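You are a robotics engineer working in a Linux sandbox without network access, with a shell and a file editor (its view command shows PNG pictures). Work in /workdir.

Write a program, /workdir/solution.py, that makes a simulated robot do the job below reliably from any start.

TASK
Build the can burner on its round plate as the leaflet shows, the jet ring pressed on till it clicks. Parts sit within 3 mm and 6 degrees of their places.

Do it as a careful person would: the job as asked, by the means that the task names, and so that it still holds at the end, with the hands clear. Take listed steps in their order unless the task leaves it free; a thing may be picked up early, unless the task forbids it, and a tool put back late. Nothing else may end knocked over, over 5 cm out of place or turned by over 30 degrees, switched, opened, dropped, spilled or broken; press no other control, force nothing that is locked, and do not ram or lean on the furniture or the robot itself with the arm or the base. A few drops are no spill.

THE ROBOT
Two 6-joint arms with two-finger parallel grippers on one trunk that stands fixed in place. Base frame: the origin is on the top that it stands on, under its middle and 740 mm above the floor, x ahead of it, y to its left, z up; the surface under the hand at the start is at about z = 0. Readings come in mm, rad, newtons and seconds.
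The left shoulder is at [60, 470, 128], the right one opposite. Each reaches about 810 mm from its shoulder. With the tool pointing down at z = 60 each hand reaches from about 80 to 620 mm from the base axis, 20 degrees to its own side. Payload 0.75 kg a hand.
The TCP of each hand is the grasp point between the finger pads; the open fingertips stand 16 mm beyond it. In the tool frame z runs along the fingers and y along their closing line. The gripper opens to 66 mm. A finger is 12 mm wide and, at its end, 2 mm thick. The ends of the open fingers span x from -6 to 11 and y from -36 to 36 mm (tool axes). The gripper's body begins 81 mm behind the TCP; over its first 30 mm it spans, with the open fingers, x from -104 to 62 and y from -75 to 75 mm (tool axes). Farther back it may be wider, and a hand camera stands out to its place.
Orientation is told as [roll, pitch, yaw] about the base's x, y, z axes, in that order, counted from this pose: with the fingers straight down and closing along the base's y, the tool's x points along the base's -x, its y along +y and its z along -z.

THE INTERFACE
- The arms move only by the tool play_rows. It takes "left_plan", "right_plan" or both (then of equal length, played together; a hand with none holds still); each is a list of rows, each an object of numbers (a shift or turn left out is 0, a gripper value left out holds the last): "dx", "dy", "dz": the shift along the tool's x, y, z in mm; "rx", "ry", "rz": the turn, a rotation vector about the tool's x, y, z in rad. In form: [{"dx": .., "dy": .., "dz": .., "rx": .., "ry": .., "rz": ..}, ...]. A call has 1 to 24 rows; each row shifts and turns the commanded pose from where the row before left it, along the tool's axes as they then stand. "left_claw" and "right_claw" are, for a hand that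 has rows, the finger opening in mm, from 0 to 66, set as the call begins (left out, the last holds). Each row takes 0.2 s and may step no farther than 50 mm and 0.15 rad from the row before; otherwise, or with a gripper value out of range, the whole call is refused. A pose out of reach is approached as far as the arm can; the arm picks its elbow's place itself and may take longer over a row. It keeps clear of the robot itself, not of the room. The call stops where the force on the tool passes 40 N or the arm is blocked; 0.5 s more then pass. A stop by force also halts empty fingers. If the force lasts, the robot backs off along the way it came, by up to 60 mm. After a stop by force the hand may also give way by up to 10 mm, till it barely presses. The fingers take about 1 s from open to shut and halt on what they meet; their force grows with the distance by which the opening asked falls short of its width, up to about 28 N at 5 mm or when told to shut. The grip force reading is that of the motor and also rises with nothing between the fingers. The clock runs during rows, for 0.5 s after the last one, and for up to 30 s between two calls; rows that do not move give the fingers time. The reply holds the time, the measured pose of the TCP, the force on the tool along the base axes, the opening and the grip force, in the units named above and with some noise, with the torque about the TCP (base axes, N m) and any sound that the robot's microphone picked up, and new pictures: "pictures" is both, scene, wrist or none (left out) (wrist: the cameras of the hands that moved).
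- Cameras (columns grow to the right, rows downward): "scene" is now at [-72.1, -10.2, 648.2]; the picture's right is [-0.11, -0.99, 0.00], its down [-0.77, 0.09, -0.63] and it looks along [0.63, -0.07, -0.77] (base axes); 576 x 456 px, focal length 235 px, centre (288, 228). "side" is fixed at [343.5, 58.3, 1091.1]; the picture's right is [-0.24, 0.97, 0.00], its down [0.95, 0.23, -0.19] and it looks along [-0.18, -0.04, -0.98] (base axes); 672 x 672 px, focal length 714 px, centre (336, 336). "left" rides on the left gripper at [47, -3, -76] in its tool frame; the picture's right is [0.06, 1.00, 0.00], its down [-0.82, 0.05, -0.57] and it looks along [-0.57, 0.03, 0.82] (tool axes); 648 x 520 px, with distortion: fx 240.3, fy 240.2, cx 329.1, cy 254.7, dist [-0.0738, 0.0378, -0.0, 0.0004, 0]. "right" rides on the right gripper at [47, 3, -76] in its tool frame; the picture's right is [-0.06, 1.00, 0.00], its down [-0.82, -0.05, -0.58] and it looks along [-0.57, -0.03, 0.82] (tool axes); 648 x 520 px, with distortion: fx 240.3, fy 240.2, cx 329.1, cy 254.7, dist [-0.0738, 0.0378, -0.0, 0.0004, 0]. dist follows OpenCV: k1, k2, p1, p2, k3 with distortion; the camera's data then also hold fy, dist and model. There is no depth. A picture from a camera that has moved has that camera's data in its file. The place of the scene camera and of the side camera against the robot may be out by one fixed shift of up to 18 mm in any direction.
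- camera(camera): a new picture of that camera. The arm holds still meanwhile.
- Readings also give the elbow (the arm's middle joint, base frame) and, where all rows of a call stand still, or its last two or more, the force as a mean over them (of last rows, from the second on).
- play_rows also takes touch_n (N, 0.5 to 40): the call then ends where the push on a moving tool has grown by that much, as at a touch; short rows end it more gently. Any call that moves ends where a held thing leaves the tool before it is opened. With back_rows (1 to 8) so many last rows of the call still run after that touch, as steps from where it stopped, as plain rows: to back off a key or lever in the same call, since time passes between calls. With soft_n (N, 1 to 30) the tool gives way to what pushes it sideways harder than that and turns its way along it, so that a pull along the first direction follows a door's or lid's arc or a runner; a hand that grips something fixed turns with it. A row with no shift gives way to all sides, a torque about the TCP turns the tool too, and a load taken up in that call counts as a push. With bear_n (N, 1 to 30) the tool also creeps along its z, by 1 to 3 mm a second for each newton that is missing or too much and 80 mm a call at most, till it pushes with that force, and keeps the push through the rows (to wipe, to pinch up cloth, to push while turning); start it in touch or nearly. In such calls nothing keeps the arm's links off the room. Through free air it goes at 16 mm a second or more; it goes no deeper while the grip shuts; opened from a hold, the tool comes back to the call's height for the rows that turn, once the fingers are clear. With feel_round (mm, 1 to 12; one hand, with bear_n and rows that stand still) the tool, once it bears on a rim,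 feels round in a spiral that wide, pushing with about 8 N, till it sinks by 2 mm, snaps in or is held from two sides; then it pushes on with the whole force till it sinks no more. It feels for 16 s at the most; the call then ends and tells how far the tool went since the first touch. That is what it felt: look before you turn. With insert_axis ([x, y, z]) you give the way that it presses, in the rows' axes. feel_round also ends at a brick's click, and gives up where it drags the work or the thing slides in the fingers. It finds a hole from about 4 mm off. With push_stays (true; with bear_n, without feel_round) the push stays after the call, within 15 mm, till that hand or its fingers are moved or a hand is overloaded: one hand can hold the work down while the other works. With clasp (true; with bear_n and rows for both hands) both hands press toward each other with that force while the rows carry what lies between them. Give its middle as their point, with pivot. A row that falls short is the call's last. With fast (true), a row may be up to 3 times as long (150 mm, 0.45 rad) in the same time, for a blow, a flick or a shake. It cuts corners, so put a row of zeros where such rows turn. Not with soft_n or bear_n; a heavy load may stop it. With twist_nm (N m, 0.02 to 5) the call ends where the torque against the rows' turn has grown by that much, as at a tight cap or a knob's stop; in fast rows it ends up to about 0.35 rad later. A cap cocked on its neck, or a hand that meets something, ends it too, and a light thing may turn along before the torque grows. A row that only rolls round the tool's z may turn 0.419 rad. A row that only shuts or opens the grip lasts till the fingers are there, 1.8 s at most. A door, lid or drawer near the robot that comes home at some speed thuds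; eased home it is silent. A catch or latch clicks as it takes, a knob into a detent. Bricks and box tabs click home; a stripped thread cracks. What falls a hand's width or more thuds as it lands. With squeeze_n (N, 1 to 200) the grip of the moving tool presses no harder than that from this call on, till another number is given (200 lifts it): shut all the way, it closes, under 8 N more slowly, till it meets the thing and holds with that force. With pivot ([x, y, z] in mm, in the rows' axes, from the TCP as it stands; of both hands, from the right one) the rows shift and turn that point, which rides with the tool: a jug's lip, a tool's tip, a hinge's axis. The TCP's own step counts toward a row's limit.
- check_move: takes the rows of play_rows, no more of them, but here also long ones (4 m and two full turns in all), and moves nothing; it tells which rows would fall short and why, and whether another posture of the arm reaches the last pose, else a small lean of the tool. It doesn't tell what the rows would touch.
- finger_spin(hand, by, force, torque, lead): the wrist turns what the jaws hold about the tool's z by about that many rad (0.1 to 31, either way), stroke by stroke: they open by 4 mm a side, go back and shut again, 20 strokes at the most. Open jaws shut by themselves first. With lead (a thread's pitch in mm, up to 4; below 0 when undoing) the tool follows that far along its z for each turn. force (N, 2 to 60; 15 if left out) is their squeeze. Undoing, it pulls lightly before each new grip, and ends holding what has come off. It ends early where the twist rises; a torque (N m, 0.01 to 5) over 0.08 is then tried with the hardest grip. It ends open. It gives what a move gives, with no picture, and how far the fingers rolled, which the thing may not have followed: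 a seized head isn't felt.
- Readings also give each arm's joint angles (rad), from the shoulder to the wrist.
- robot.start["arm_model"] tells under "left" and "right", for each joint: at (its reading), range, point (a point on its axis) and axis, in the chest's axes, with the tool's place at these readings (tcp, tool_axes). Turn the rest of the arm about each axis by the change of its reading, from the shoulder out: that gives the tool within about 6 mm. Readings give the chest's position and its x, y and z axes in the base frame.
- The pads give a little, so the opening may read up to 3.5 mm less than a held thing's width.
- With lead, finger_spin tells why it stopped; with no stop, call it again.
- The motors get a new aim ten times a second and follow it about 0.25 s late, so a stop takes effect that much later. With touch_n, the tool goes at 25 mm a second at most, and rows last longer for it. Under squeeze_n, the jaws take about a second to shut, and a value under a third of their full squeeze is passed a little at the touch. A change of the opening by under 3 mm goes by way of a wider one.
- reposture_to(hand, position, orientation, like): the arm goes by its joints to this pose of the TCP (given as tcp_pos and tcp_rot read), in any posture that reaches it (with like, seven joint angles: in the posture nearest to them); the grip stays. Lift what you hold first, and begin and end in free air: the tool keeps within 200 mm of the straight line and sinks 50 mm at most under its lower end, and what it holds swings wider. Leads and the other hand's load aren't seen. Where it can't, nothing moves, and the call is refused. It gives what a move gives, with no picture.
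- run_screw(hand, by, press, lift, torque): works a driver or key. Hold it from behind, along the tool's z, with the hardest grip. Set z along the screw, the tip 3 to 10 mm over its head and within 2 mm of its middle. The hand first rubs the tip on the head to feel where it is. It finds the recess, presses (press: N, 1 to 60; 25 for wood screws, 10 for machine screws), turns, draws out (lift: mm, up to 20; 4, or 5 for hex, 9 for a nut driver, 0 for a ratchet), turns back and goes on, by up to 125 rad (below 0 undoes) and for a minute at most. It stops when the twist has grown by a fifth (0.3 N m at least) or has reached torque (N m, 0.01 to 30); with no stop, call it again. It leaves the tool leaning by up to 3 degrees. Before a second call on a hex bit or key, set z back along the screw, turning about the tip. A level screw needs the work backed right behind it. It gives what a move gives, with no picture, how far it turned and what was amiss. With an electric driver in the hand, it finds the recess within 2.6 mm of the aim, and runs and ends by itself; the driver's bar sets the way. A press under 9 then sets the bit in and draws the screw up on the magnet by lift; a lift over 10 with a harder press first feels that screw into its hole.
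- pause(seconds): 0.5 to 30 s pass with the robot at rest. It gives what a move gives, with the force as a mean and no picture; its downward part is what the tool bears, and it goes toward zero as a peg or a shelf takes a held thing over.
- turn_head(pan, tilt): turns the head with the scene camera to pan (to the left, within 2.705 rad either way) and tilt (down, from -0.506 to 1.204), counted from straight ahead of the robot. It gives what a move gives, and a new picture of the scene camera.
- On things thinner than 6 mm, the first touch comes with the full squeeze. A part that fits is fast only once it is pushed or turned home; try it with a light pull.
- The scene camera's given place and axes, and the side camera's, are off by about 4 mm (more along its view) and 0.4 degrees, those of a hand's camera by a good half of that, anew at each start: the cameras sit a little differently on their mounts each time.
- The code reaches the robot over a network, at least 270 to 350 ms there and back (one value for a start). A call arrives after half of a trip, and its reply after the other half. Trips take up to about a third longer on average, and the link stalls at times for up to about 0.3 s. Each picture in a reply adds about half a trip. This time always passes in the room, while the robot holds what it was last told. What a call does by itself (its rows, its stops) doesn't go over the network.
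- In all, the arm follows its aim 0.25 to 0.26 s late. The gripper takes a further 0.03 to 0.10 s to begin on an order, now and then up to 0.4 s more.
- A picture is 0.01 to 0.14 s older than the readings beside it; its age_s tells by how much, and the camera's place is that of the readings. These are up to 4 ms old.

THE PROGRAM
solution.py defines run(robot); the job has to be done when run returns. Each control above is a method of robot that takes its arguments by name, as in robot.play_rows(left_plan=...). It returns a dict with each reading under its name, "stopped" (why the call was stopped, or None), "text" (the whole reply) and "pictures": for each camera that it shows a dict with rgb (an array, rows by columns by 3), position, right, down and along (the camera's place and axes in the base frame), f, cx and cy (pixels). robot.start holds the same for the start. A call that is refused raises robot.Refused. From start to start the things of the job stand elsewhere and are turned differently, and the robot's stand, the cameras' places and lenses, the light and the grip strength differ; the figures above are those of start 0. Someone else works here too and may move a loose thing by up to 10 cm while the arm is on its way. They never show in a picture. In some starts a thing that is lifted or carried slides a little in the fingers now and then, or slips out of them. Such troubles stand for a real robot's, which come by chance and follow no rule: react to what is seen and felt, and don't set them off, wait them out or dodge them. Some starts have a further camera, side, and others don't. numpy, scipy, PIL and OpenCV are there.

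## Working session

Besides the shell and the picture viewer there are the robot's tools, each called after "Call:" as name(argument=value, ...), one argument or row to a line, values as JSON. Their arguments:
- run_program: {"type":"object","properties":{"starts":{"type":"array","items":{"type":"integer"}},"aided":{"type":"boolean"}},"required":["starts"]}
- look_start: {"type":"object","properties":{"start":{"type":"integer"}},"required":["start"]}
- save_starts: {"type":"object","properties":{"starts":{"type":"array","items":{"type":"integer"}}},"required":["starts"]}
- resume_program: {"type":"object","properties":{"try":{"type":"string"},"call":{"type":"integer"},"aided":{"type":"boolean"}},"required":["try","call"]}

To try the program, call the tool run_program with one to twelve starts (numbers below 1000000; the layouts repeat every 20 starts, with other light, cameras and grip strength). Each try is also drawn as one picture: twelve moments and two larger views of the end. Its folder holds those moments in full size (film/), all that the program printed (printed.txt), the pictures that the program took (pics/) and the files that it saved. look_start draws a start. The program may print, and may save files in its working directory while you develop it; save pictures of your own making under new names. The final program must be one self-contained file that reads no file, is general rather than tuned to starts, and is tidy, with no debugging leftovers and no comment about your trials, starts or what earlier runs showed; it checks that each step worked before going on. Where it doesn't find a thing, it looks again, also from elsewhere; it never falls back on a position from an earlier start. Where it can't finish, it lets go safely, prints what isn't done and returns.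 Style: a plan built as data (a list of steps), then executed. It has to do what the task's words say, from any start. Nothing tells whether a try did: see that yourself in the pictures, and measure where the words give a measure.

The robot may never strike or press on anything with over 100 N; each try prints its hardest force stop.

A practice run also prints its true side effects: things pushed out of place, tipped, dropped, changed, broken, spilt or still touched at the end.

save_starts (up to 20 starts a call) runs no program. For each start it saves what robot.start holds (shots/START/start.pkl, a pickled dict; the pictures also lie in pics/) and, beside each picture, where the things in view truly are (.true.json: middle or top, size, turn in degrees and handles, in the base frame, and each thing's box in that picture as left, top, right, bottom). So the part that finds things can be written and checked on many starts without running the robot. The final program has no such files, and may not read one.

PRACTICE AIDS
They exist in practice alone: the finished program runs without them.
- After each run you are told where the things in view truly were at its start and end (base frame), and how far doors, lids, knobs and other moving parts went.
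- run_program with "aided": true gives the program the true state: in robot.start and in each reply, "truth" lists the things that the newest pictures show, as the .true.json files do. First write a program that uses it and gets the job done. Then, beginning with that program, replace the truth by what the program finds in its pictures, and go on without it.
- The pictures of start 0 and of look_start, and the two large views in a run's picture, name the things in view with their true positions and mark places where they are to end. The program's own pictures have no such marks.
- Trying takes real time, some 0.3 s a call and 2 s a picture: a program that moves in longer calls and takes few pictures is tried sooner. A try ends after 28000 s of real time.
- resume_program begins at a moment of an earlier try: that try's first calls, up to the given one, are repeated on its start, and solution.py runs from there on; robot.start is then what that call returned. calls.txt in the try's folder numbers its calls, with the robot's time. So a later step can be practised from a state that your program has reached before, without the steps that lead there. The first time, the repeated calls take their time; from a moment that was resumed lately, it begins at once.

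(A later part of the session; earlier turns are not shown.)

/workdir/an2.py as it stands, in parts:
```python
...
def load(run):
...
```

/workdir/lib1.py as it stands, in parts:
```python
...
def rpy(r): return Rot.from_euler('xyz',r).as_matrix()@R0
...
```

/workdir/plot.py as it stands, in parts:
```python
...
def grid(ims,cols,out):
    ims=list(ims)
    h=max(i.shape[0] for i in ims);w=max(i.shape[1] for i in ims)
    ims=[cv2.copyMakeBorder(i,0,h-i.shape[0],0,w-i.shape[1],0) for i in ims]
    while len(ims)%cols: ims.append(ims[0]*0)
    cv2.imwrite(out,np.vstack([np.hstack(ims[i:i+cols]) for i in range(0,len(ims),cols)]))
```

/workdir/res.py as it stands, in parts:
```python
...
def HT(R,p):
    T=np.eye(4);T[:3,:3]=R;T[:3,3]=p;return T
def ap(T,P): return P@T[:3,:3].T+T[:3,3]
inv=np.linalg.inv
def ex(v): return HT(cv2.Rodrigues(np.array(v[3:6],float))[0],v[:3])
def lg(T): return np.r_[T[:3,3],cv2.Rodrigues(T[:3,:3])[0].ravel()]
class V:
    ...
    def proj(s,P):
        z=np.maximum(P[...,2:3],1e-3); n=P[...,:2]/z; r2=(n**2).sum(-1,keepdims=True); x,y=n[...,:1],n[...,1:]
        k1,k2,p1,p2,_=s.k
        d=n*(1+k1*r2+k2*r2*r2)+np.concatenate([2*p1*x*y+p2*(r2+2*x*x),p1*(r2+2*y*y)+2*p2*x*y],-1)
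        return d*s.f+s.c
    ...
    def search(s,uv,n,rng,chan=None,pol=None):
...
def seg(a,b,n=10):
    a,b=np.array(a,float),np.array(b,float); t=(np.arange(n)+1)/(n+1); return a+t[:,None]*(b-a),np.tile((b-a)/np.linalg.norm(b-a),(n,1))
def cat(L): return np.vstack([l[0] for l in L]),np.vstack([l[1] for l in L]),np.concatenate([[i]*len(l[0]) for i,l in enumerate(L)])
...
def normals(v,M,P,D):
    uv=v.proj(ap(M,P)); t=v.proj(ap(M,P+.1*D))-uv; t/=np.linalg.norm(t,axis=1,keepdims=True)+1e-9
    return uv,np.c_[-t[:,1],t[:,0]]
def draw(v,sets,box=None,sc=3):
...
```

View /workdir/v/a.png

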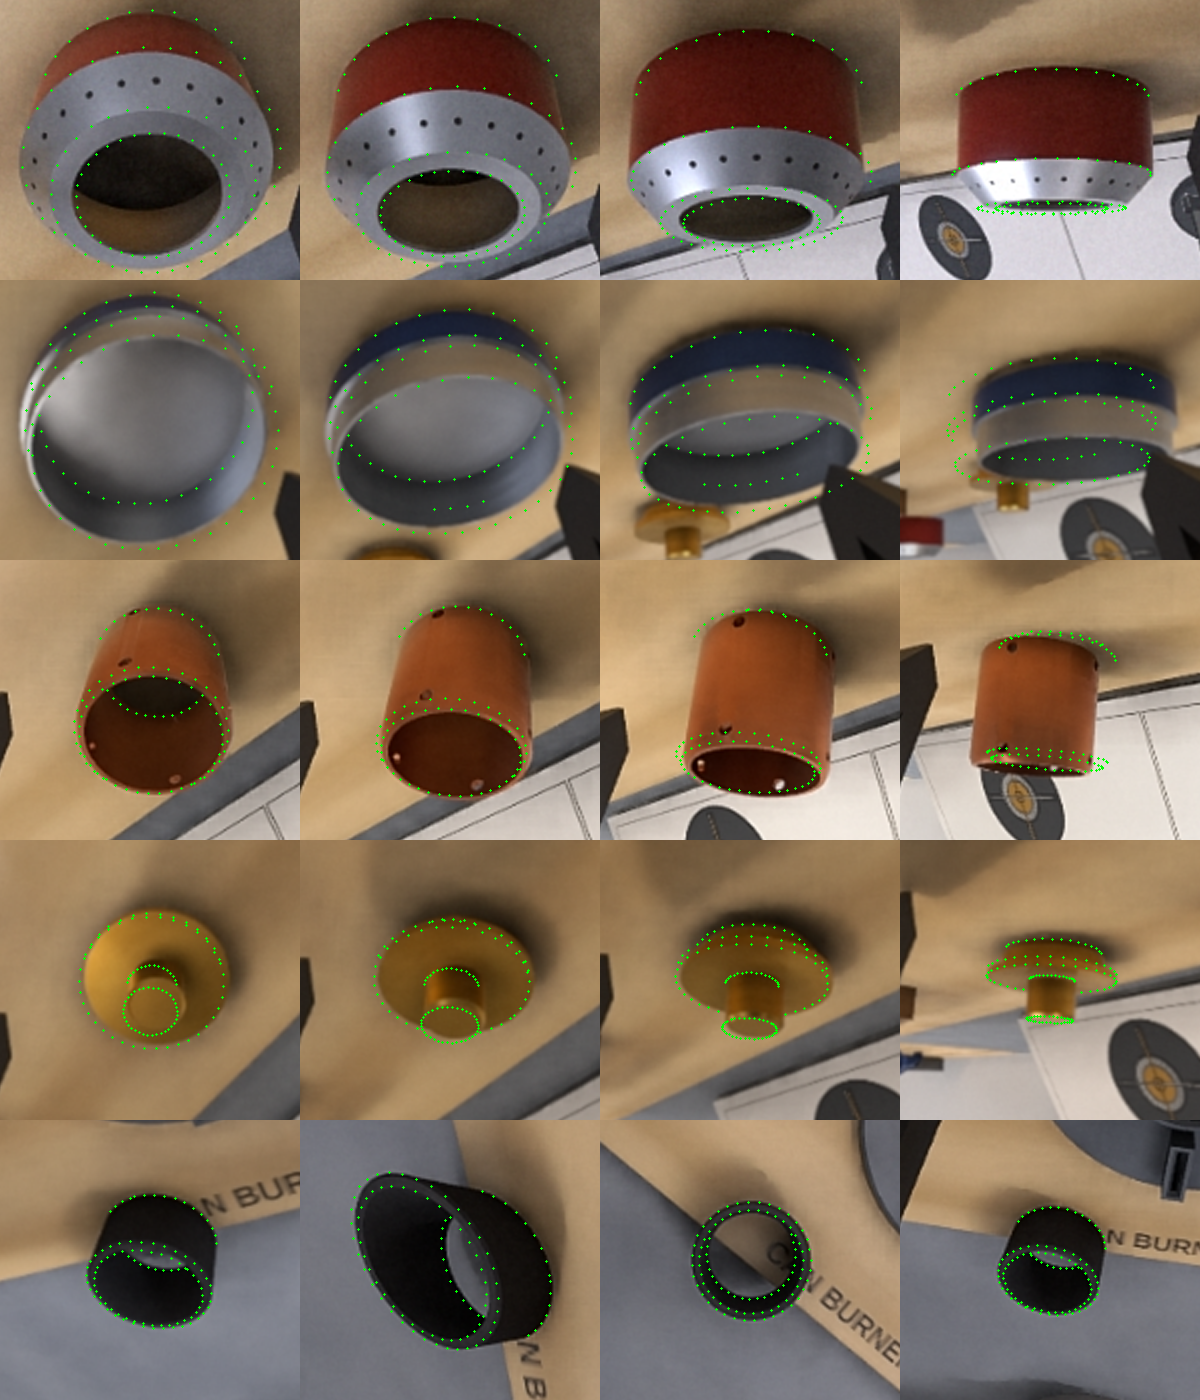

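View /workdir/v/b.png

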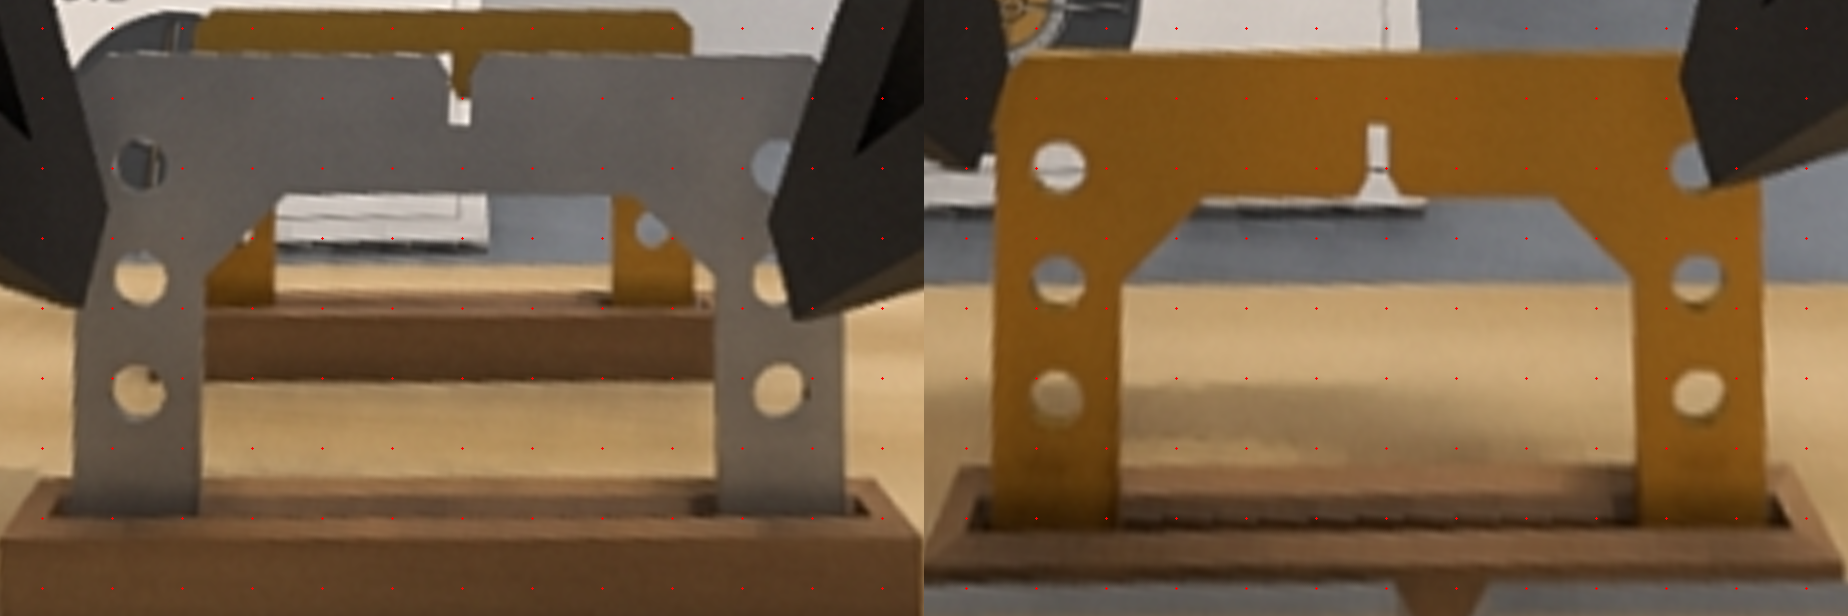

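```bash
cd /workdir; sed -i 's/^def lg(T).*/def lg(T): return np.r_[T[:3,3],Rot.from_matrix(T[:3,:3]).as_rotvec()]/' res.py; time python3 an7.py
cat > an9.py <<'E'
from res import *
vs=pickle.load(open('v/vs3.pkl','rb'))
S=[v for v in vs if v.s==11 and v.tag=='finger' and v.side=='left']
MOUNT={'right':ex([47.1,3.05,-75.95,-0.4684,-0.4978,1.5751]),'left':ex([46.95,-2.9,-77.05,-0.4897,-0.4623,1.4597])}
ims=[]
for v in S[0],S[2],S[4]:
    v.rgb=(255*(v.rgb/255)**.6).astype(np.uint8); ims.append(draw(v,[],None,1))
for sg in (1,-1):
  for v in S[0],S[1],S[2]:
    X=MOUNT['left']@ex(v.x[6:]); print(v.claw)
    x,z=np.meshgrid(np.arange(-50,58,1/6),np.arange(-55,25,1/6))
    uv=v.proj(ap(inv(X),np.stack([x,0*x+sg*v.claw/2,z],-1))).astype(np.float32)
    im=cv2.remap(v.rgb[...,::-1].copy(),uv[...,0],uv[...,1],cv2.INTER_CUBIC)
    for a in range(-40,51,10):
        for b in range(-50,21,10): cv2.circle(im,((a+50)*6,(b+55)*6),1+2*(a==b==0),(0,0,255),-1)
    if v is S[0] or (sg==1 and v is S[2]): ims.append(im)
grid(ims,3,'v/b.png')
E
python3 an9.py
```

```text
ring 6 [[27.5, 0.0], [27.5, 22.03], [20.14, 30.17], [15.44, 30.15]] [0.1  0.12 0.11 0.08 0.1  0.18] [ 0.48 -1.43 -1.8 ]
cup 6 [[26.5, 2.4], [26.5, 9.86], [25.01, 9.53], [23.8, 18.0], [23.82, 2.84]] [0.39 0.25 0.2  0.13 0.26 0.28] [ 0.55 -0.71 -1.99]
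wall 6 [[17.5, -1.15], [17.5, 33.68], [16.11, 34.0], [16.03, -0.67]] [0.13 0.14 0.2  0.19 0.18 0.24] [ 1.07 -1.11 -1.28]
plug 4 [[18.5, 7.35], [18.5, 9.42], [7.03, 9.54], [7.12, 19.5], [12.99, 0.24]] [0.19 0.13 0.22 0.22] [ 0.56  0.81 -1.3 ]
wick 9 [[22.5, 0.56], [22.5, 23.8], [20.08, 26.0], [18.15, -0.94]] [0.24 0.2  0.17 0.16 0.17 0.24 0.16 0.27 0.22] [ 0.26 -0.2   0.6 ]
66.0
49.9
35.0
66.0
49.9
35.0
real	0m20.834s
user	0m20.675s
sys	0m0.188s
```

View /workdir/v/b.png

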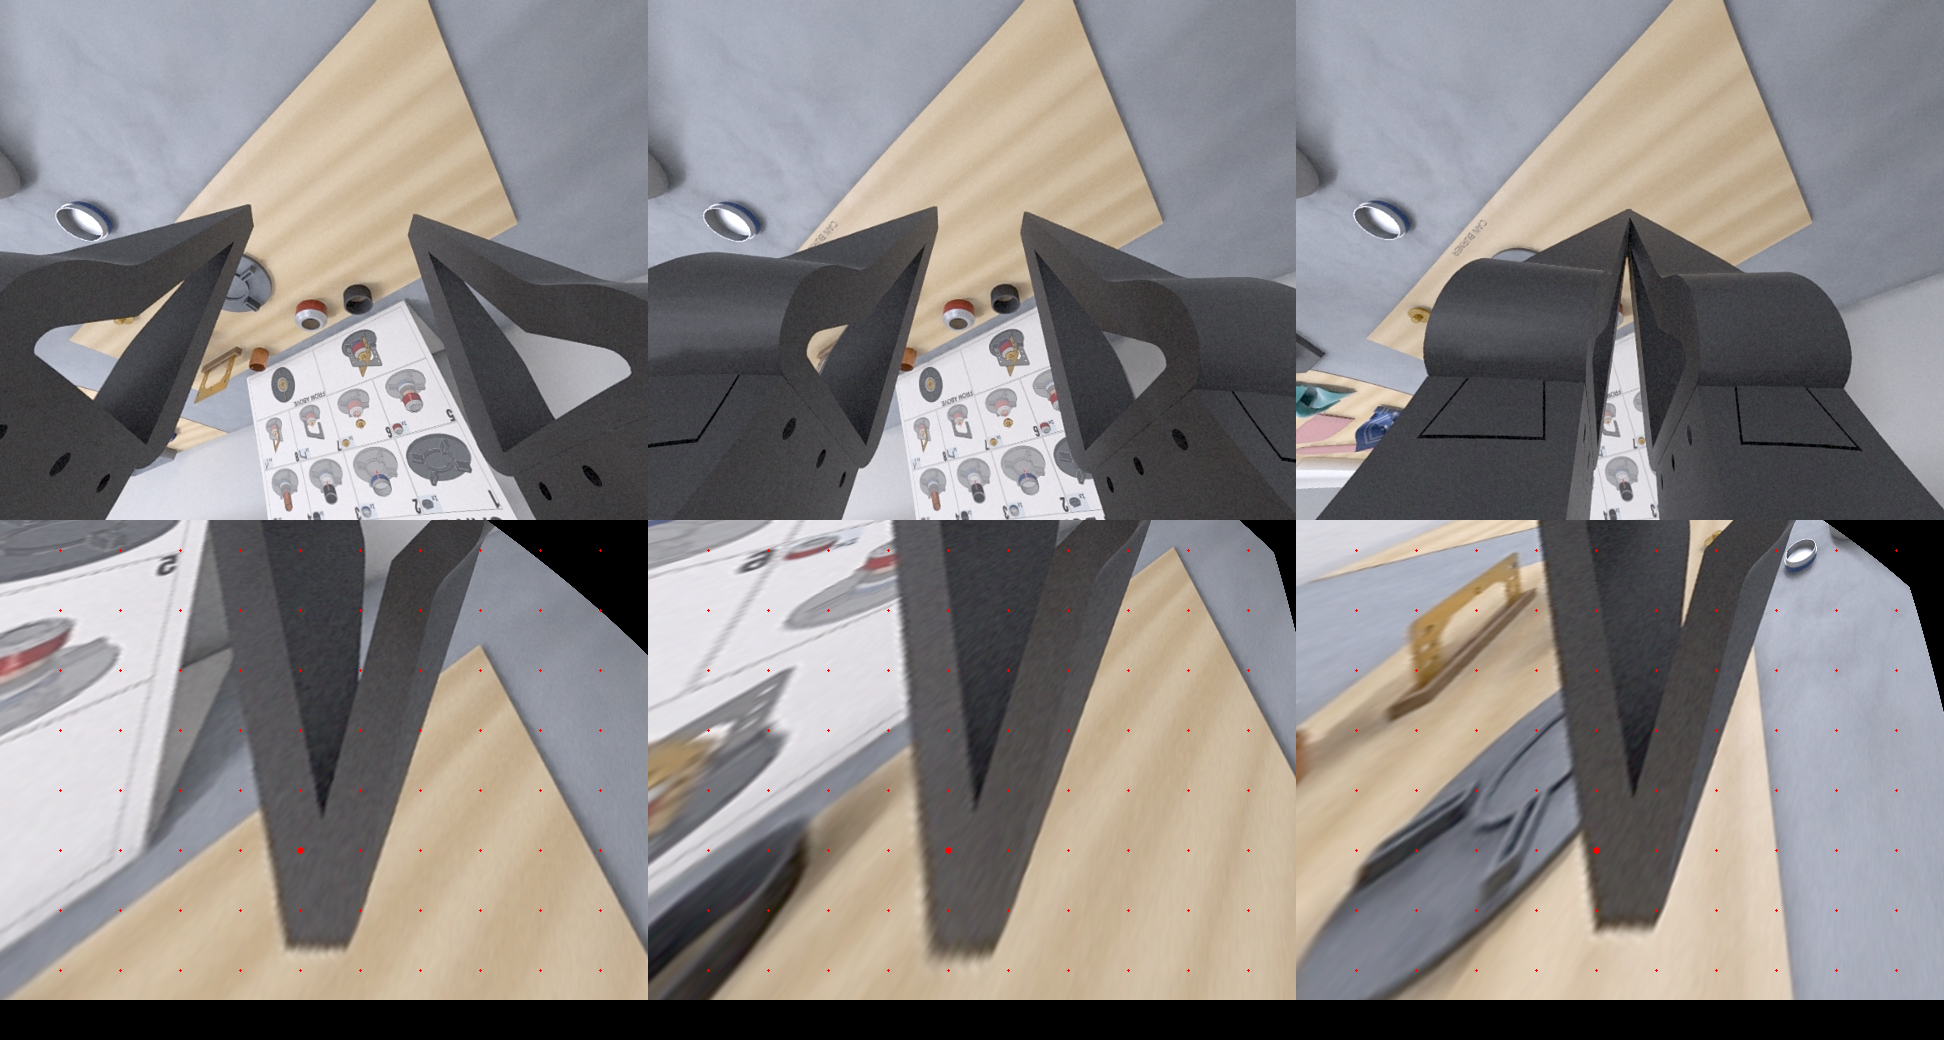

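```bash
cd /workdir; cat > an10.py <<'E'
from res import *
allv=pickle.load(open('v/vs3.pkl','rb'))
Xs={'left':[],'right':[]}
import glob
for f in glob.glob('runs/00[45]*/log.pkl'):
    for e in pickle.load(open(f,'rb')):
        for side in Xs:
            if side in e['r']['pictures']:
                c=e['r']['pictures'][side]; T=HT(np.array([c['right'],c['down'],c['along']]).T,c['position'])
                Xs[side].append(lg(inv(HT(rpy(e['r'][side+'_tcp_rot']),e['r'][side+'_tcp_pos']))@T))
MOUNT={s:ex(np.mean(Xs[s],0)) for s in Xs}
for s in Xs: print(s,len(Xs[s]),np.mean(Xs[s],0).round(4).tolist())
groups={}
for v in allv:
    if v.tag=='finger' and v.claw>15: groups.setdefault((v.s,v.side),[]).append(v)
del allv
for s in range(20):
    d=pickle.load(open(f'shots/{s}/start.pkl','rb'))
    for side in Xs:
        v=V(d['pictures'][side]);v.claw=d[side+'_gripper_width'];groups.setdefault((s,side),[]).insert(0,v)
g=np.array([-2.5,7.7,0.,-11.,.8,7.7,1.5,16,12.])
def mod(g,w):
    L=[]
    for s in(1,-1):
        p=lambda x,t,z:[x,s*(w/2+t),z]
        L+=[seg(p(-1.5,g[2],16),p(6.7,g[2],16),6),seg(p(g[0],g[2],16),p(g[3],g[4],-30),20),seg(p(g[5],g[6],16),p(g[7],g[8],-30),20)]
    return cat(L)
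M={k:inv(MOUNT[k[1]]) for k in groups}
sg=np.array([1.5]*3+[.004]*3)
for k in groups:
    for v in groups[k]: v.mask=v.mask*0; v.im=cv2.GaussianBlur(v.rgb.astype(np.float32),(0,0),.7)
for it,rng in enumerate((16,12,8,8,6,4,4,3,2,2,2)):
    H=np.eye(9)*.01;b=np.zeros(9);med=[]
    for k,S in groups.items():
        ms=[]
        for v in S:
            P,D,I=mod(g,v.claw);uv,n=normals(v,M[k],P,D);t,s=v.search(uv,n,rng,chan=np.minimum(v.im.max(-1),85) if rng>3 else None);ms.append((uv+t[:,None]*n,n))
        f=lambda g,Mk:np.concatenate([((v.proj(ap(Mk,mod(g,v.claw)[0]))-m[0])*m[1]).sum(1) for v,m in zip(S,ms)])
        r=f(g,M[k]);A=np.array([(f(g,ex(e*1e-4)@M[k])-r)/1e-4 for e in np.eye(6)]).T;B=np.array([(f(g+e*1e-3,M[k])-r)/1e-3 for e in np.eye(9)]).T
        w=1/(1+(r/(rng/4))**2)/(rng/4)**2/4;med.append(np.median(abs(r)))
        A=np.vstack([A,np.diag(1/sg)]);B=np.vstack([B,np.zeros((6,9))]);r=np.r_[r,lg(M[k]@MOUNT[k[1]])/sg];w=np.r_[w,np.ones(6)]
        N=A.T@(w[:,None]*A);M[k]=ex(-np.linalg.solve(N,A.T@(w*r)))@M[k]
        B=B-A@np.linalg.solve(N,A.T@(w[:,None]*B));H+=B.T@(w[:,None]*B);b+=B.T@(w*r)
    g=g-np.linalg.solve(H,b)
print(g,np.median(med),np.max(med))
E=np.array([lg(inv(M[k]@MOUNT[k[1]])) for k in groups])*[1,1,1,57.3,57.3,57.3];print(E.mean(0),E.std(0))
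for k,e in zip(groups,E):
    if k[0] in(2,6,9,11): print(k,e)
E
python3 an10.py
```

```text
left 151 [46.9254, -2.8723, -77.0535, -0.4905, -0.4616, 1.4596]
right 135 [46.9365, 2.9282, -75.8545, -0.4689, -0.4983, 1.5743]
[ -1.21   7.7    0.01 -17.49   4.45   8.66   1.87  17.92  21.68] 0.1557275267385616 0.5928523225857709
[ 0.05 -0.57  0.83  0.02  0.03  0.04] [1.21 1.29 2.09 0.08 0.11 0.13]
(2, 'left') [-2.19  2.02 -1.25 -0.01 -0.    0.11]
(2, 'right') [-1.22 -0.41 -1.23  0.07 -0.32  0.26]
(11, 'left') [-0.89 -3.11  1.58  0.23  0.02 -0.02]
(11, 'right') [ 1.58 -2.43 -1.8  -0.01  0.02 -0.02]
(6, 'left') [-0.58  1.5   2.32 -0.02  0.05  0.04]
(6, 'right') [1.62 0.93 2.37 0.02 0.11 0.15]
(9, 'left') [ 0.5   0.11 -0.99  0.13  0.12  0.19]
(9, 'right') [ 1.29 -0.13  2.81  0.05  0.08  0.05]
```

```bash
cd /workdir && ls && cat lib1.py && cat res.py && cat plot.py mont.py show_truth.py
```

```text
an1.py
an10.py
an2.py
an3.py
an4.py
an5.py
an6.py
an7.py
an8.py
an9.py
lib0.py
lib1.py
mont.py
pics
plot.py
res.py
runs
shots
show_truth.py
solution.py
start0
v
import numpy as np, cv2, pickle, json
from scipy.spatial.transform import Rotation as Rot
R0=np.diag([-1.,1.,-1.])
np.set_printoptions(precision=2,suppress=True,linewidth=200)
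def rpy(r): return Rot.from_euler('xyz',r).as_matrix()@R0
def torpy(R): return Rot.from_matrix(R@R0).as_euler('xyz')
def Rz(a): c,s=np.cos(a),np.sin(a); return np.array([[c,-s,0],[s,c,0],[0,0,1.]])
def Ry(a): c,s=np.cos(a),np.sin(a); return np.array([[c,0,s],[0,1.,0],[-s,0,c]])
def Rx(a): c,s=np.cos(a),np.sin(a); return np.array([[1.,0,0],[0,c,-s],[0,s,c]])
def tool(yaw,lean=0,roll=0): return rpy(np.radians([roll,-lean,yaw]))
class Kin:
    def __init__(s,side):
        s.sg=1 if side=='right' else -1
        s.sh=np.array([60,-470*s.sg,128.1]); s.a=305.85; s.b=300.; s.h=199.7; s.k=0.19595
    def frames(s,q):
        A=Rz(q[0]); B=A@Ry(q[1]+s.k); C=A@Ry(q[1]+q[2]); D=C@Rz(q[3]); E=D@Ry(q[4]); F=E@Rz(q[5])
        e=s.sh+s.a*B[:,2]; w=e+s.b*C[:,2]; p=w+s.h*F[:,2]
        return p,F,np.array([s.sh,s.sh,e,w,w,w]),np.array([A[:,2],A[:,1],A[:,1],C[:,2],D[:,1],F[:,2]])
    def fk(s,q): return s.frames(q)[:2]
    def jac(s,q):
        p,R,pts,ax=s.frames(q); return np.vstack([np.cross(ax,p-pts).T,ax.T])
    def ik(s,p,R):
        w=np.array(p)-s.h*R[:,2]-s.sh; d=np.linalg.norm(w)
        c=(d*d-s.a**2-s.b**2)/(2*s.a*s.b)
        if abs(c)>1: return None
        bend=np.arccos(c); q0=np.arctan2(w[1],w[0])
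        up=np.arctan2(np.hypot(w[0],w[1]),w[2])-np.arctan2(s.b*np.sin(bend),s.a+s.b*c)
        q1=up-s.k; q2=bend+s.k
        M=(Rz(q0)@Ry(q1+q2)).T@R
        return np.array([q0,q1,q2,np.arctan2(M[1,2],M[0,2]),np.arccos(M[2,2]),np.arctan2(M[2,1],-M[2,0])])
    def fromread(s,j): return np.array([j[0]*s.sg,j[1],j[3],j[4]*s.sg,j[5],j[6]*s.sg])
LOG=[]
class Arm:
    def __init__(s,robot,side):
        s.robot=robot; s.side=side; s.K=Kin(side); s.take(robot.start); s.cp=s.p.copy(); s.cR=s.R.copy()
    def take(s,r):
        s.r=r; s.p=np.array(r[s.side+'_tcp_pos']); s.R=rpy(r[s.side+'_tcp_rot']); s.F=np.array(r[s.side+'_contact_force']); s.w=r[s.side+'_gripper_width']
    def rows(s,p,R,step=30,rstep=0.14):
        rv=Rot.from_matrix(s.cR.T@R).as_rotvec(); d=np.array(p)-s.cp
        n=max(1,int(np.ceil(max(np.linalg.norm(d)/step,np.linalg.norm(rv)/rstep))))
        out=[];Rc=s.cR.copy()
        for i in range(n):
            dl=Rc.T@d/n
            out.append(dict(zip(('dx','dy','dz','rx','ry','rz'),map(float,[*dl,*(rv/n)]))))
            Rc=Rc@Rot.from_rotvec(rv/n).as_matrix()
        return out
    def go(s,p,R=None,step=30,claw=None,still=0,pics=None,tag=None,quiet=False,**kw):
        R=s.cR if R is None else R
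        q=s.K.ik(p,R)
        if q is None or q[2]<0.5: print('skip',p); return
        rows=s.rows(p,R,step)+[{}]*still
        while rows:
            a={s.side+'_plan':rows[:24]}; rows=rows[24:]
            if claw is not None: a[s.side+'_claw']=claw
            if pics and not rows: a['pictures']=pics
            r=s.robot.play_rows(**a,**kw); s.take(r)
            if r['stopped']: break
        s.cp=np.array(p,float); s.cR=R
        LOG.append(dict(side=s.side,cp=s.cp,cR=R,r=r,tag=tag))
        if not quiet or r['stopped']: print(s.side,'t',r['time'],'cmd',s.cp,torpy(R),'got-cmd',s.p-s.cp,np.degrees(Rot.from_matrix(s.R@R.T).as_rotvec()),'F',s.F,'w',s.w,r['stopped'])
        if r['stopped']: s.cp=s.p.copy(); s.cR=s.R.copy()
        return r
def save(): pickle.dump(LOG,open('log.pkl','wb'))
# research tools
from lib1 import *
from plot import *
from scipy.optimize import least_squares
def HT(R,p):
    T=np.eye(4);T[:3,:3]=R;T[:3,3]=p;return T
def ap(T,P): return P@T[:3,:3].T+T[:3,3]
inv=np.linalg.inv
def ex(v): return HT(cv2.Rodrigues(np.array(v[3:6],float))[0],v[:3])
def lg(T): return np.r_[T[:3,3],Rot.from_matrix(T[:3,:3]).as_rotvec()]
class V:
    def __init__(s,c):
        s.rgb=np.array(c['rgb']); s.f=np.array([c['f'],c.get('fy',c['f'])]); s.c=np.array([c['cx'],c['cy']]); s.k=np.array(c.get('dist',[0]*5),float)
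        U,_,W=np.linalg.svd(np.array([c['right'],c['down'],c['along']]).T)
        s.T=HT(U@W,c['position']); s.im=cv2.GaussianBlur(s.rgb.astype(np.float32),(0,0),0.7); s.h,s.w=s.rgb.shape[:2]
        s.mask=np.zeros((s.h,s.w),np.uint8)
    def proj(s,P):
        z=np.maximum(P[...,2:3],1e-3); n=P[...,:2]/z; r2=(n**2).sum(-1,keepdims=True); x,y=n[...,:1],n[...,1:]
        k1,k2,p1,p2,_=s.k
        d=n*(1+k1*r2+k2*r2*r2)+np.concatenate([2*p1*x*y+p2*(r2+2*x*x),p1*(r2+2*y*y)+2*p2*x*y],-1)
        return d*s.f+s.c
    def rays(s,uv):
        Km=np.array([[s.f[0],0,s.c[0]],[0,s.f[1],s.c[1]],[0,0,1]])
        n=cv2.undistortPointsIter(np.array(uv,float).reshape(-1,1,2),Km,s.k,None,None,(3,50,1e-6)).reshape(-1,2); return np.c_[n,np.ones(len(n))]
    def ok(s,uv,m=4):
        g=(uv[:,0]>m)&(uv[:,1]>m)&(uv[:,0]<s.w-m-1)&(uv[:,1]<s.h-m-1)
        i=np.clip(uv,0,[s.w-1,s.h-1]).astype(int); return g&(s.mask[i[:,1],i[:,0]]==0)
    def search(s,uv,n,rng,chan=None,pol=None):
        t=np.arange(-rng-1,rng+1.01,.5); G=(uv[:,None]+t[None,:,None]*n[:,None]).astype(np.float32)
        im=s.im if chan is None else chan
        pr=cv2.remap(im,G[...,0],G[...,1],cv2.INTER_CUBIC,borderMode=cv2.BORDER_REPLICATE)
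        if pr.ndim==2: pr=pr[...,None]
        d=pr[:,2:]-pr[:,:-2]; g=np.sqrt((d**2).mean(-1)); t=t[1:-1]
        if pol is not None: g=g*((d.sum(-1)*pol[:,None])>=0)
        pk=(g[:,1:-1]>=g[:,2:])&(g[:,1:-1]>g[:,:-2])
        sc=np.sqrt(g[:,1:-1])*pk*np.exp(-.5*(t[1:-1]/(rng*.7))**2); i=sc.argmax(1)+1; r=np.arange(len(uv))
        a,b,c=g[r,i-1],g[r,i],g[r,i+1]
        return t[i]+.25*(a-c)/np.minimum(a-2*b+c,-1e-6), b*(sc.max(1)>0)
def circ(r,z,n=90):
    a=(np.arange(n)+.5)*2*np.pi/n; return np.c_[r*np.cos(a),r*np.sin(a),0*a+z],np.c_[-np.sin(a),np.cos(a),0*a]
def seg(a,b,n=10):
    a,b=np.array(a,float),np.array(b,float); t=(np.arange(n)+1)/(n+1); return a+t[:,None]*(b-a),np.tile((b-a)/np.linalg.norm(b-a),(n,1))
def cat(L): return np.vstack([l[0] for l in L]),np.vstack([l[1] for l in L]),np.concatenate([[i]*len(l[0]) for i,l in enumerate(L)])
def hidden(P,eye,solid,far=80,step=.4,first=.8):
    d=eye-P; d/=np.linalg.norm(d,axis=1,keepdims=True)
    return solid(P[:,None]+np.arange(first,far,step)[None,:,None]*d[:,None]).any(1)
def normals(v,M,P,D):
    uv=v.proj(ap(M,P)); t=v.proj(ap(M,P+.1*D))-uv; t/=np.linalg.norm(t,axis=1,keepdims=True)+1e-9
    return uv,np.c_[-t[:,1],t[:,0]]
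def draw(v,sets,box=None,sc=3):
    im=cv2.resize(v.rgb[...,::-1],None,fx=sc,fy=sc,interpolation=cv2.INTER_CUBIC)
    for uv,col in sets:
        for p in uv:
            if abs(p).max()<2000: cv2.circle(im,(int(round((p[0]+.5)*sc-.5)),int(round((p[1]+.5)*sc-.5))),1,col,-1)
    if box is not None:
        l,t,r,b=[int(max(0,x)*sc) for x in box]; im=im[t:b,l:r]
    return im
import numpy as np,cv2
COL=[(200,0,0),(0,0,220),(0,150,0),(0,140,255),(200,0,200),(150,150,0),(0,0,0),(120,120,120)]
def panel(series,title='',w=300,h=220,line=True):
    im=np.full((h,w,3),255,np.uint8)
    X=np.concatenate([np.ravel(s[0]) for s in series]);Y=np.concatenate([np.ravel(s[1]) for s in series])
    x0,x1,y0,y1=np.nanmin(X),np.nanmax(X),np.nanmin(Y),np.nanmax(Y)
    f=lambda x,y:(int(10+(x-x0)/(x1-x0+1e-12)*(w-20)),int(h-20-(y-y0)/(y1-y0+1e-12)*(h-40)))
    if y0<0<y1: cv2.line(im,f(x0,0),f(x1,0),(200,200,200))
    if x0<0<x1: cv2.line(im,f(0,y0),f(0,y1),(200,200,200))
    for k,s in enumerate(series):
        P=[f(x,y) for x,y in zip(s[0],s[1]) if np.isfinite(x+y)]
        for i,p in enumerate(P):
            cv2.circle(im,p,2,COL[k%8],-1)
            if i and line: cv2.line(im,P[i-1],p,COL[k%8])
    cv2.putText(im,title+' y %.3g..%.3g'%(y0,y1),(3,12),0,0.4,(0,0,0));cv2.putText(im,'x %.3g..%.3g'%(x0,x1),(3,h-4),0,0.4,(0,0,0))
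    cv2.rectangle(im,(0,0),(w-1,h-1),(0,0,0))
    return im
def grid(ims,cols,out):
    ims=list(ims)
    h=max(i.shape[0] for i in ims);w=max(i.shape[1] for i in ims)
    ims=[cv2.copyMakeBorder(i,0,h-i.shape[0],0,w-i.shape[1],0) for i in ims]
    while len(ims)%cols: ims.append(ims[0]*0)
    cv2.imwrite(out,np.vstack([np.hstack(ims[i:i+cols]) for i in range(0,len(ims),cols)]))
import sys,cv2,numpy as np
# usage: mont.py out cols scale rot180 crop(l,t,r,b or -) files...
out,cols,sc,rot,crop=sys.argv[1:6]; cols=int(cols); sc=float(sc)
ims=[]
for f in sys.argv[6:]:
    im=cv2.imread(f)
    if crop!='-':
        l,t,r,b=map(int,crop.split(',')); im=im[t:b,l:r]
    if rot=='1': im=im[::-1,::-1]
    im=cv2.resize(im,None,fx=sc,fy=sc,interpolation=cv2.INTER_CUBIC if sc>1 else cv2.INTER_AREA)
    cv2.putText(im,f.split('/')[-1][:-4],(4,14),0,0.45,(0,255,255),1)
    ims.append(im)
h=max(i.shape[0] for i in ims);w=max(i.shape[1] for i in ims)
ims=[cv2.copyMakeBorder(i,0,h-i.shape[0],0,w-i.shape[1],0) for i in ims]
while len(ims)%cols: ims.append(ims[0]*0)
cv2.imwrite(out,np.vstack([np.hstack(ims[i:i+cols]) for i in range(0,len(ims),cols)]))
import json,glob,pickle
for s in range(20):
    th={}
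    for f in glob.glob(f'shots/{s}/pics/*.true.json'):
        for t in json.load(open(f))['things']:
            th[t['name']]=t
    print('== start',s)
    for n in sorted(th):
        t=th[n]; print('  %-22s'%n,t['centre'],t['size'],t['yaw'],t['tilt'],t['foot_top_z'],{k:v for k,v in t.items() if k not in('name','centre','size','yaw','tilt','foot_top_z','box')})
```

```bash
cd /workdir && cat solution.py | tail -80; ls runs; ls v; ls shots/0 shots/0/pics
```

```text
        s.sh=np.array([60,-470*s.sg,128.1]); s.a=305.85; s.b=300.; s.h=199.7; s.k=0.19595
    def frames(s,q):
        A=Rz(q[0]); B=A@Ry(q[1]+s.k); C=A@Ry(q[1]+q[2]); D=C@Rz(q[3]); E=D@Ry(q[4]); F=E@Rz(q[5])
        e=s.sh+s.a*B[:,2]; w=e+s.b*C[:,2]; p=w+s.h*F[:,2]
        return p,F,np.array([s.sh,s.sh,e,w,w,w]),np.array([A[:,2],A[:,1],A[:,1],C[:,2],D[:,1],F[:,2]])
    def fk(s,q): return s.frames(q)[:2]
    def jac(s,q):
        p,R,pts,ax=s.frames(q); return np.vstack([np.cross(ax,p-pts).T,ax.T])
    def ik(s,p,R):
        w=np.array(p)-s.h*R[:,2]-s.sh; d=np.linalg.norm(w)
        c=(d*d-s.a**2-s.b**2)/(2*s.a*s.b)
        if abs(c)>1: return None
        bend=np.arccos(c); q0=np.arctan2(w[1],w[0])
        up=np.arctan2(np.hypot(w[0],w[1]),w[2])-np.arctan2(s.b*np.sin(bend),s.a+s.b*c)
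        q1=up-s.k; q2=bend+s.k
        M=(Rz(q0)@Ry(q1+q2)).T@R
        return np.array([q0,q1,q2,np.arctan2(M[1,2],M[0,2]),np.arccos(M[2,2]),np.arctan2(M[2,1],-M[2,0])])
    def fromread(s,j): return np.array([j[0]*s.sg,j[1],j[3],j[4]*s.sg,j[5],j[6]*s.sg])
LOG=[]
class Arm:
    def __init__(s,robot,side):
        s.robot=robot; s.side=side; s.K=Kin(side); s.take(robot.start); s.cp=s.p.copy(); s.cR=s.R.copy()
    def take(s,r):
        s.r=r; s.p=np.array(r[s.side+'_tcp_pos']); s.R=rpy(r[s.side+'_tcp_rot']); s.F=np.array(r[s.side+'_contact_force']); s.w=r[s.side+'_gripper_width']
    def rows(s,p,R,step=30,rstep=0.14):
        rv=Rot.from_matrix(s.cR.T@R).as_rotvec(); d=np.array(p)-s.cp
        n=max(1,int(np.ceil(max(np.linalg.norm(d)/step,np.linalg.norm(rv)/rstep))))
        out=[];Rc=s.cR.copy()
        for i in range(n):
            dl=Rc.T@d/n
            out.append(dict(zip(('dx','dy','dz','rx','ry','rz'),map(float,[*dl,*(rv/n)]))))
            Rc=Rc@Rot.from_rotvec(rv/n).as_matrix()
        return out
    def go(s,p,R=None,step=30,claw=None,still=0,pics=None,tag=None,quiet=False,**kw):
        R=s.cR if R is None else R
        q=s.K.ik(p,R)
        if q is None or q[2]<0.5: print('skip',p); return
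        rows=s.rows(p,R,step)+[{}]*still
        while rows:
            a={s.side+'_plan':rows[:24]}; rows=rows[24:]
            if claw is not None: a[s.side+'_claw']=claw
            if pics and not rows: a['pictures']=pics
            r=s.robot.play_rows(**a,**kw); s.take(r)
            if r['stopped']: break
        s.cp=np.array(p,float); s.cR=R
        LOG.append(dict(side=s.side,cp=s.cp,cR=R,r=r,tag=tag))
        if not quiet or r['stopped']: print(s.side,'t',r['time'],'cmd',s.cp,torpy(R),'got-cmd',s.p-s.cp,np.degrees(Rot.from_matrix(s.R@R.T).as_rotvec()),'F',s.F,'w',s.w,r['stopped'])
        if r['stopped']: s.cp=s.p.copy(); s.cR=s.R.copy()
        return r
def save(): pickle.dump(LOG,open('log.pkl','wb'))
def run(robot):
    L=Arm(robot,'left');R=Arm(robot,'right')
    LOG.append(dict(side=None,r=robot.start,tag='start'))
    T={t['name']:np.array(t['centre']) for t in robot.start['truth']}
    P=T['steel priming plate']
    L.go([250,330,220],tool(-40));R.go([250,-330,220],tool(40))
    def look(A,c,lean,a,d,tag,yaw=None,dy=0):
        if yaw is None: yaw=np.degrees(np.arctan2(*(c-A.K.sh)[1::-1]))+dy
        Rt=tool(yaw,lean);a=np.radians(a)
        p=c-Rt@(np.array([47,0,-76])+d*np.array([-np.sin(a),0,np.cos(a)]))
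        A.go(p,Rt,pics='wrist' if tag else None,still=2,tag=tag,quiet=True,step=20)
    w=tuple(T['black felt wick'][:2])
    todo={(368,143):['black felt wick','copper inner wall'],(457,215):['red jet ring'],(342,271):['blue fuel cup'],(259,299):['brass filler plug'],(198,223):['copper inner wall']}[w]
    for lean,dy,d in((10,0,200),(25,50,160),(5,-50,160),(25,0,150)): look(L,P,lean,15,d,'plate',dy=dy)
    for n in todo:
        c=T[n]
        L.go(L.cp+[0,0,60],quiet=True)
        look(L,c,10,10,220,None)
        for lean,a,d in((0,0,112),(0,15,118),(10,20,122),(25,20,122),(40,20,122),(48,28,140))[:6 if c[0]>200 else 4]: look(L,c,lean,a,d,n)
    L.go(L.cp+[0,0,90],quiet=True); L.go([250,330,220],tool(-40))
    for cl in (66,50,35,20,0): L.go(L.cp,claw=cl,still=6,pics='wrist',tag='finger',quiet=True)
    if w in((342,271),(259,299)):
        for lean,dy,d in((10,0,220),(25,50,170),(5,-50,170),(25,0,170)): look(R,P,lean,15,d,'plate',dy=dy)
        R.go(R.cp+[0,0,90],quiet=True)
        for n in('steel pot support','brass pot support'):
            c=T[n]
            for yaw,lean,a,d in((0,15,20,200),(0,15,20,165),(0,35,15,170),(35,30,15,180),(90,10,15,170),(-25,25,15,180))+(((0,45,20,150),(0,15,20,200)) if 'steel' in n else ()): look(R,c,lean,a,d,n,yaw=yaw)
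        R.go([250,-330,220],tool(40))
    for cl in (66,50,35,20,0): R.go(R.cp,claw=cl,still=6,pics='wrist',tag='finger',quiet=True)
    save()
002_start0
003_start0
003_start5
004_start1
004_start6
004_start9
005_start10
005_start11
005_start12
005_start18
005_start2
a.png
all_scene0.png
all_scene1.png
all_side0.png
all_side1.png
b.png
vs.pkl
vs2.pkl
vs3.pkl
shots/0:
pics
start.pkl

shots/0/pics:
000_left.json
000_left.png
000_left.true.json
000_right.json
000_right.png
000_right.true.json
000_scene.json
000_scene.png
000_scene.true.json
000_side.json
000_side.png
000_side.true.json
```

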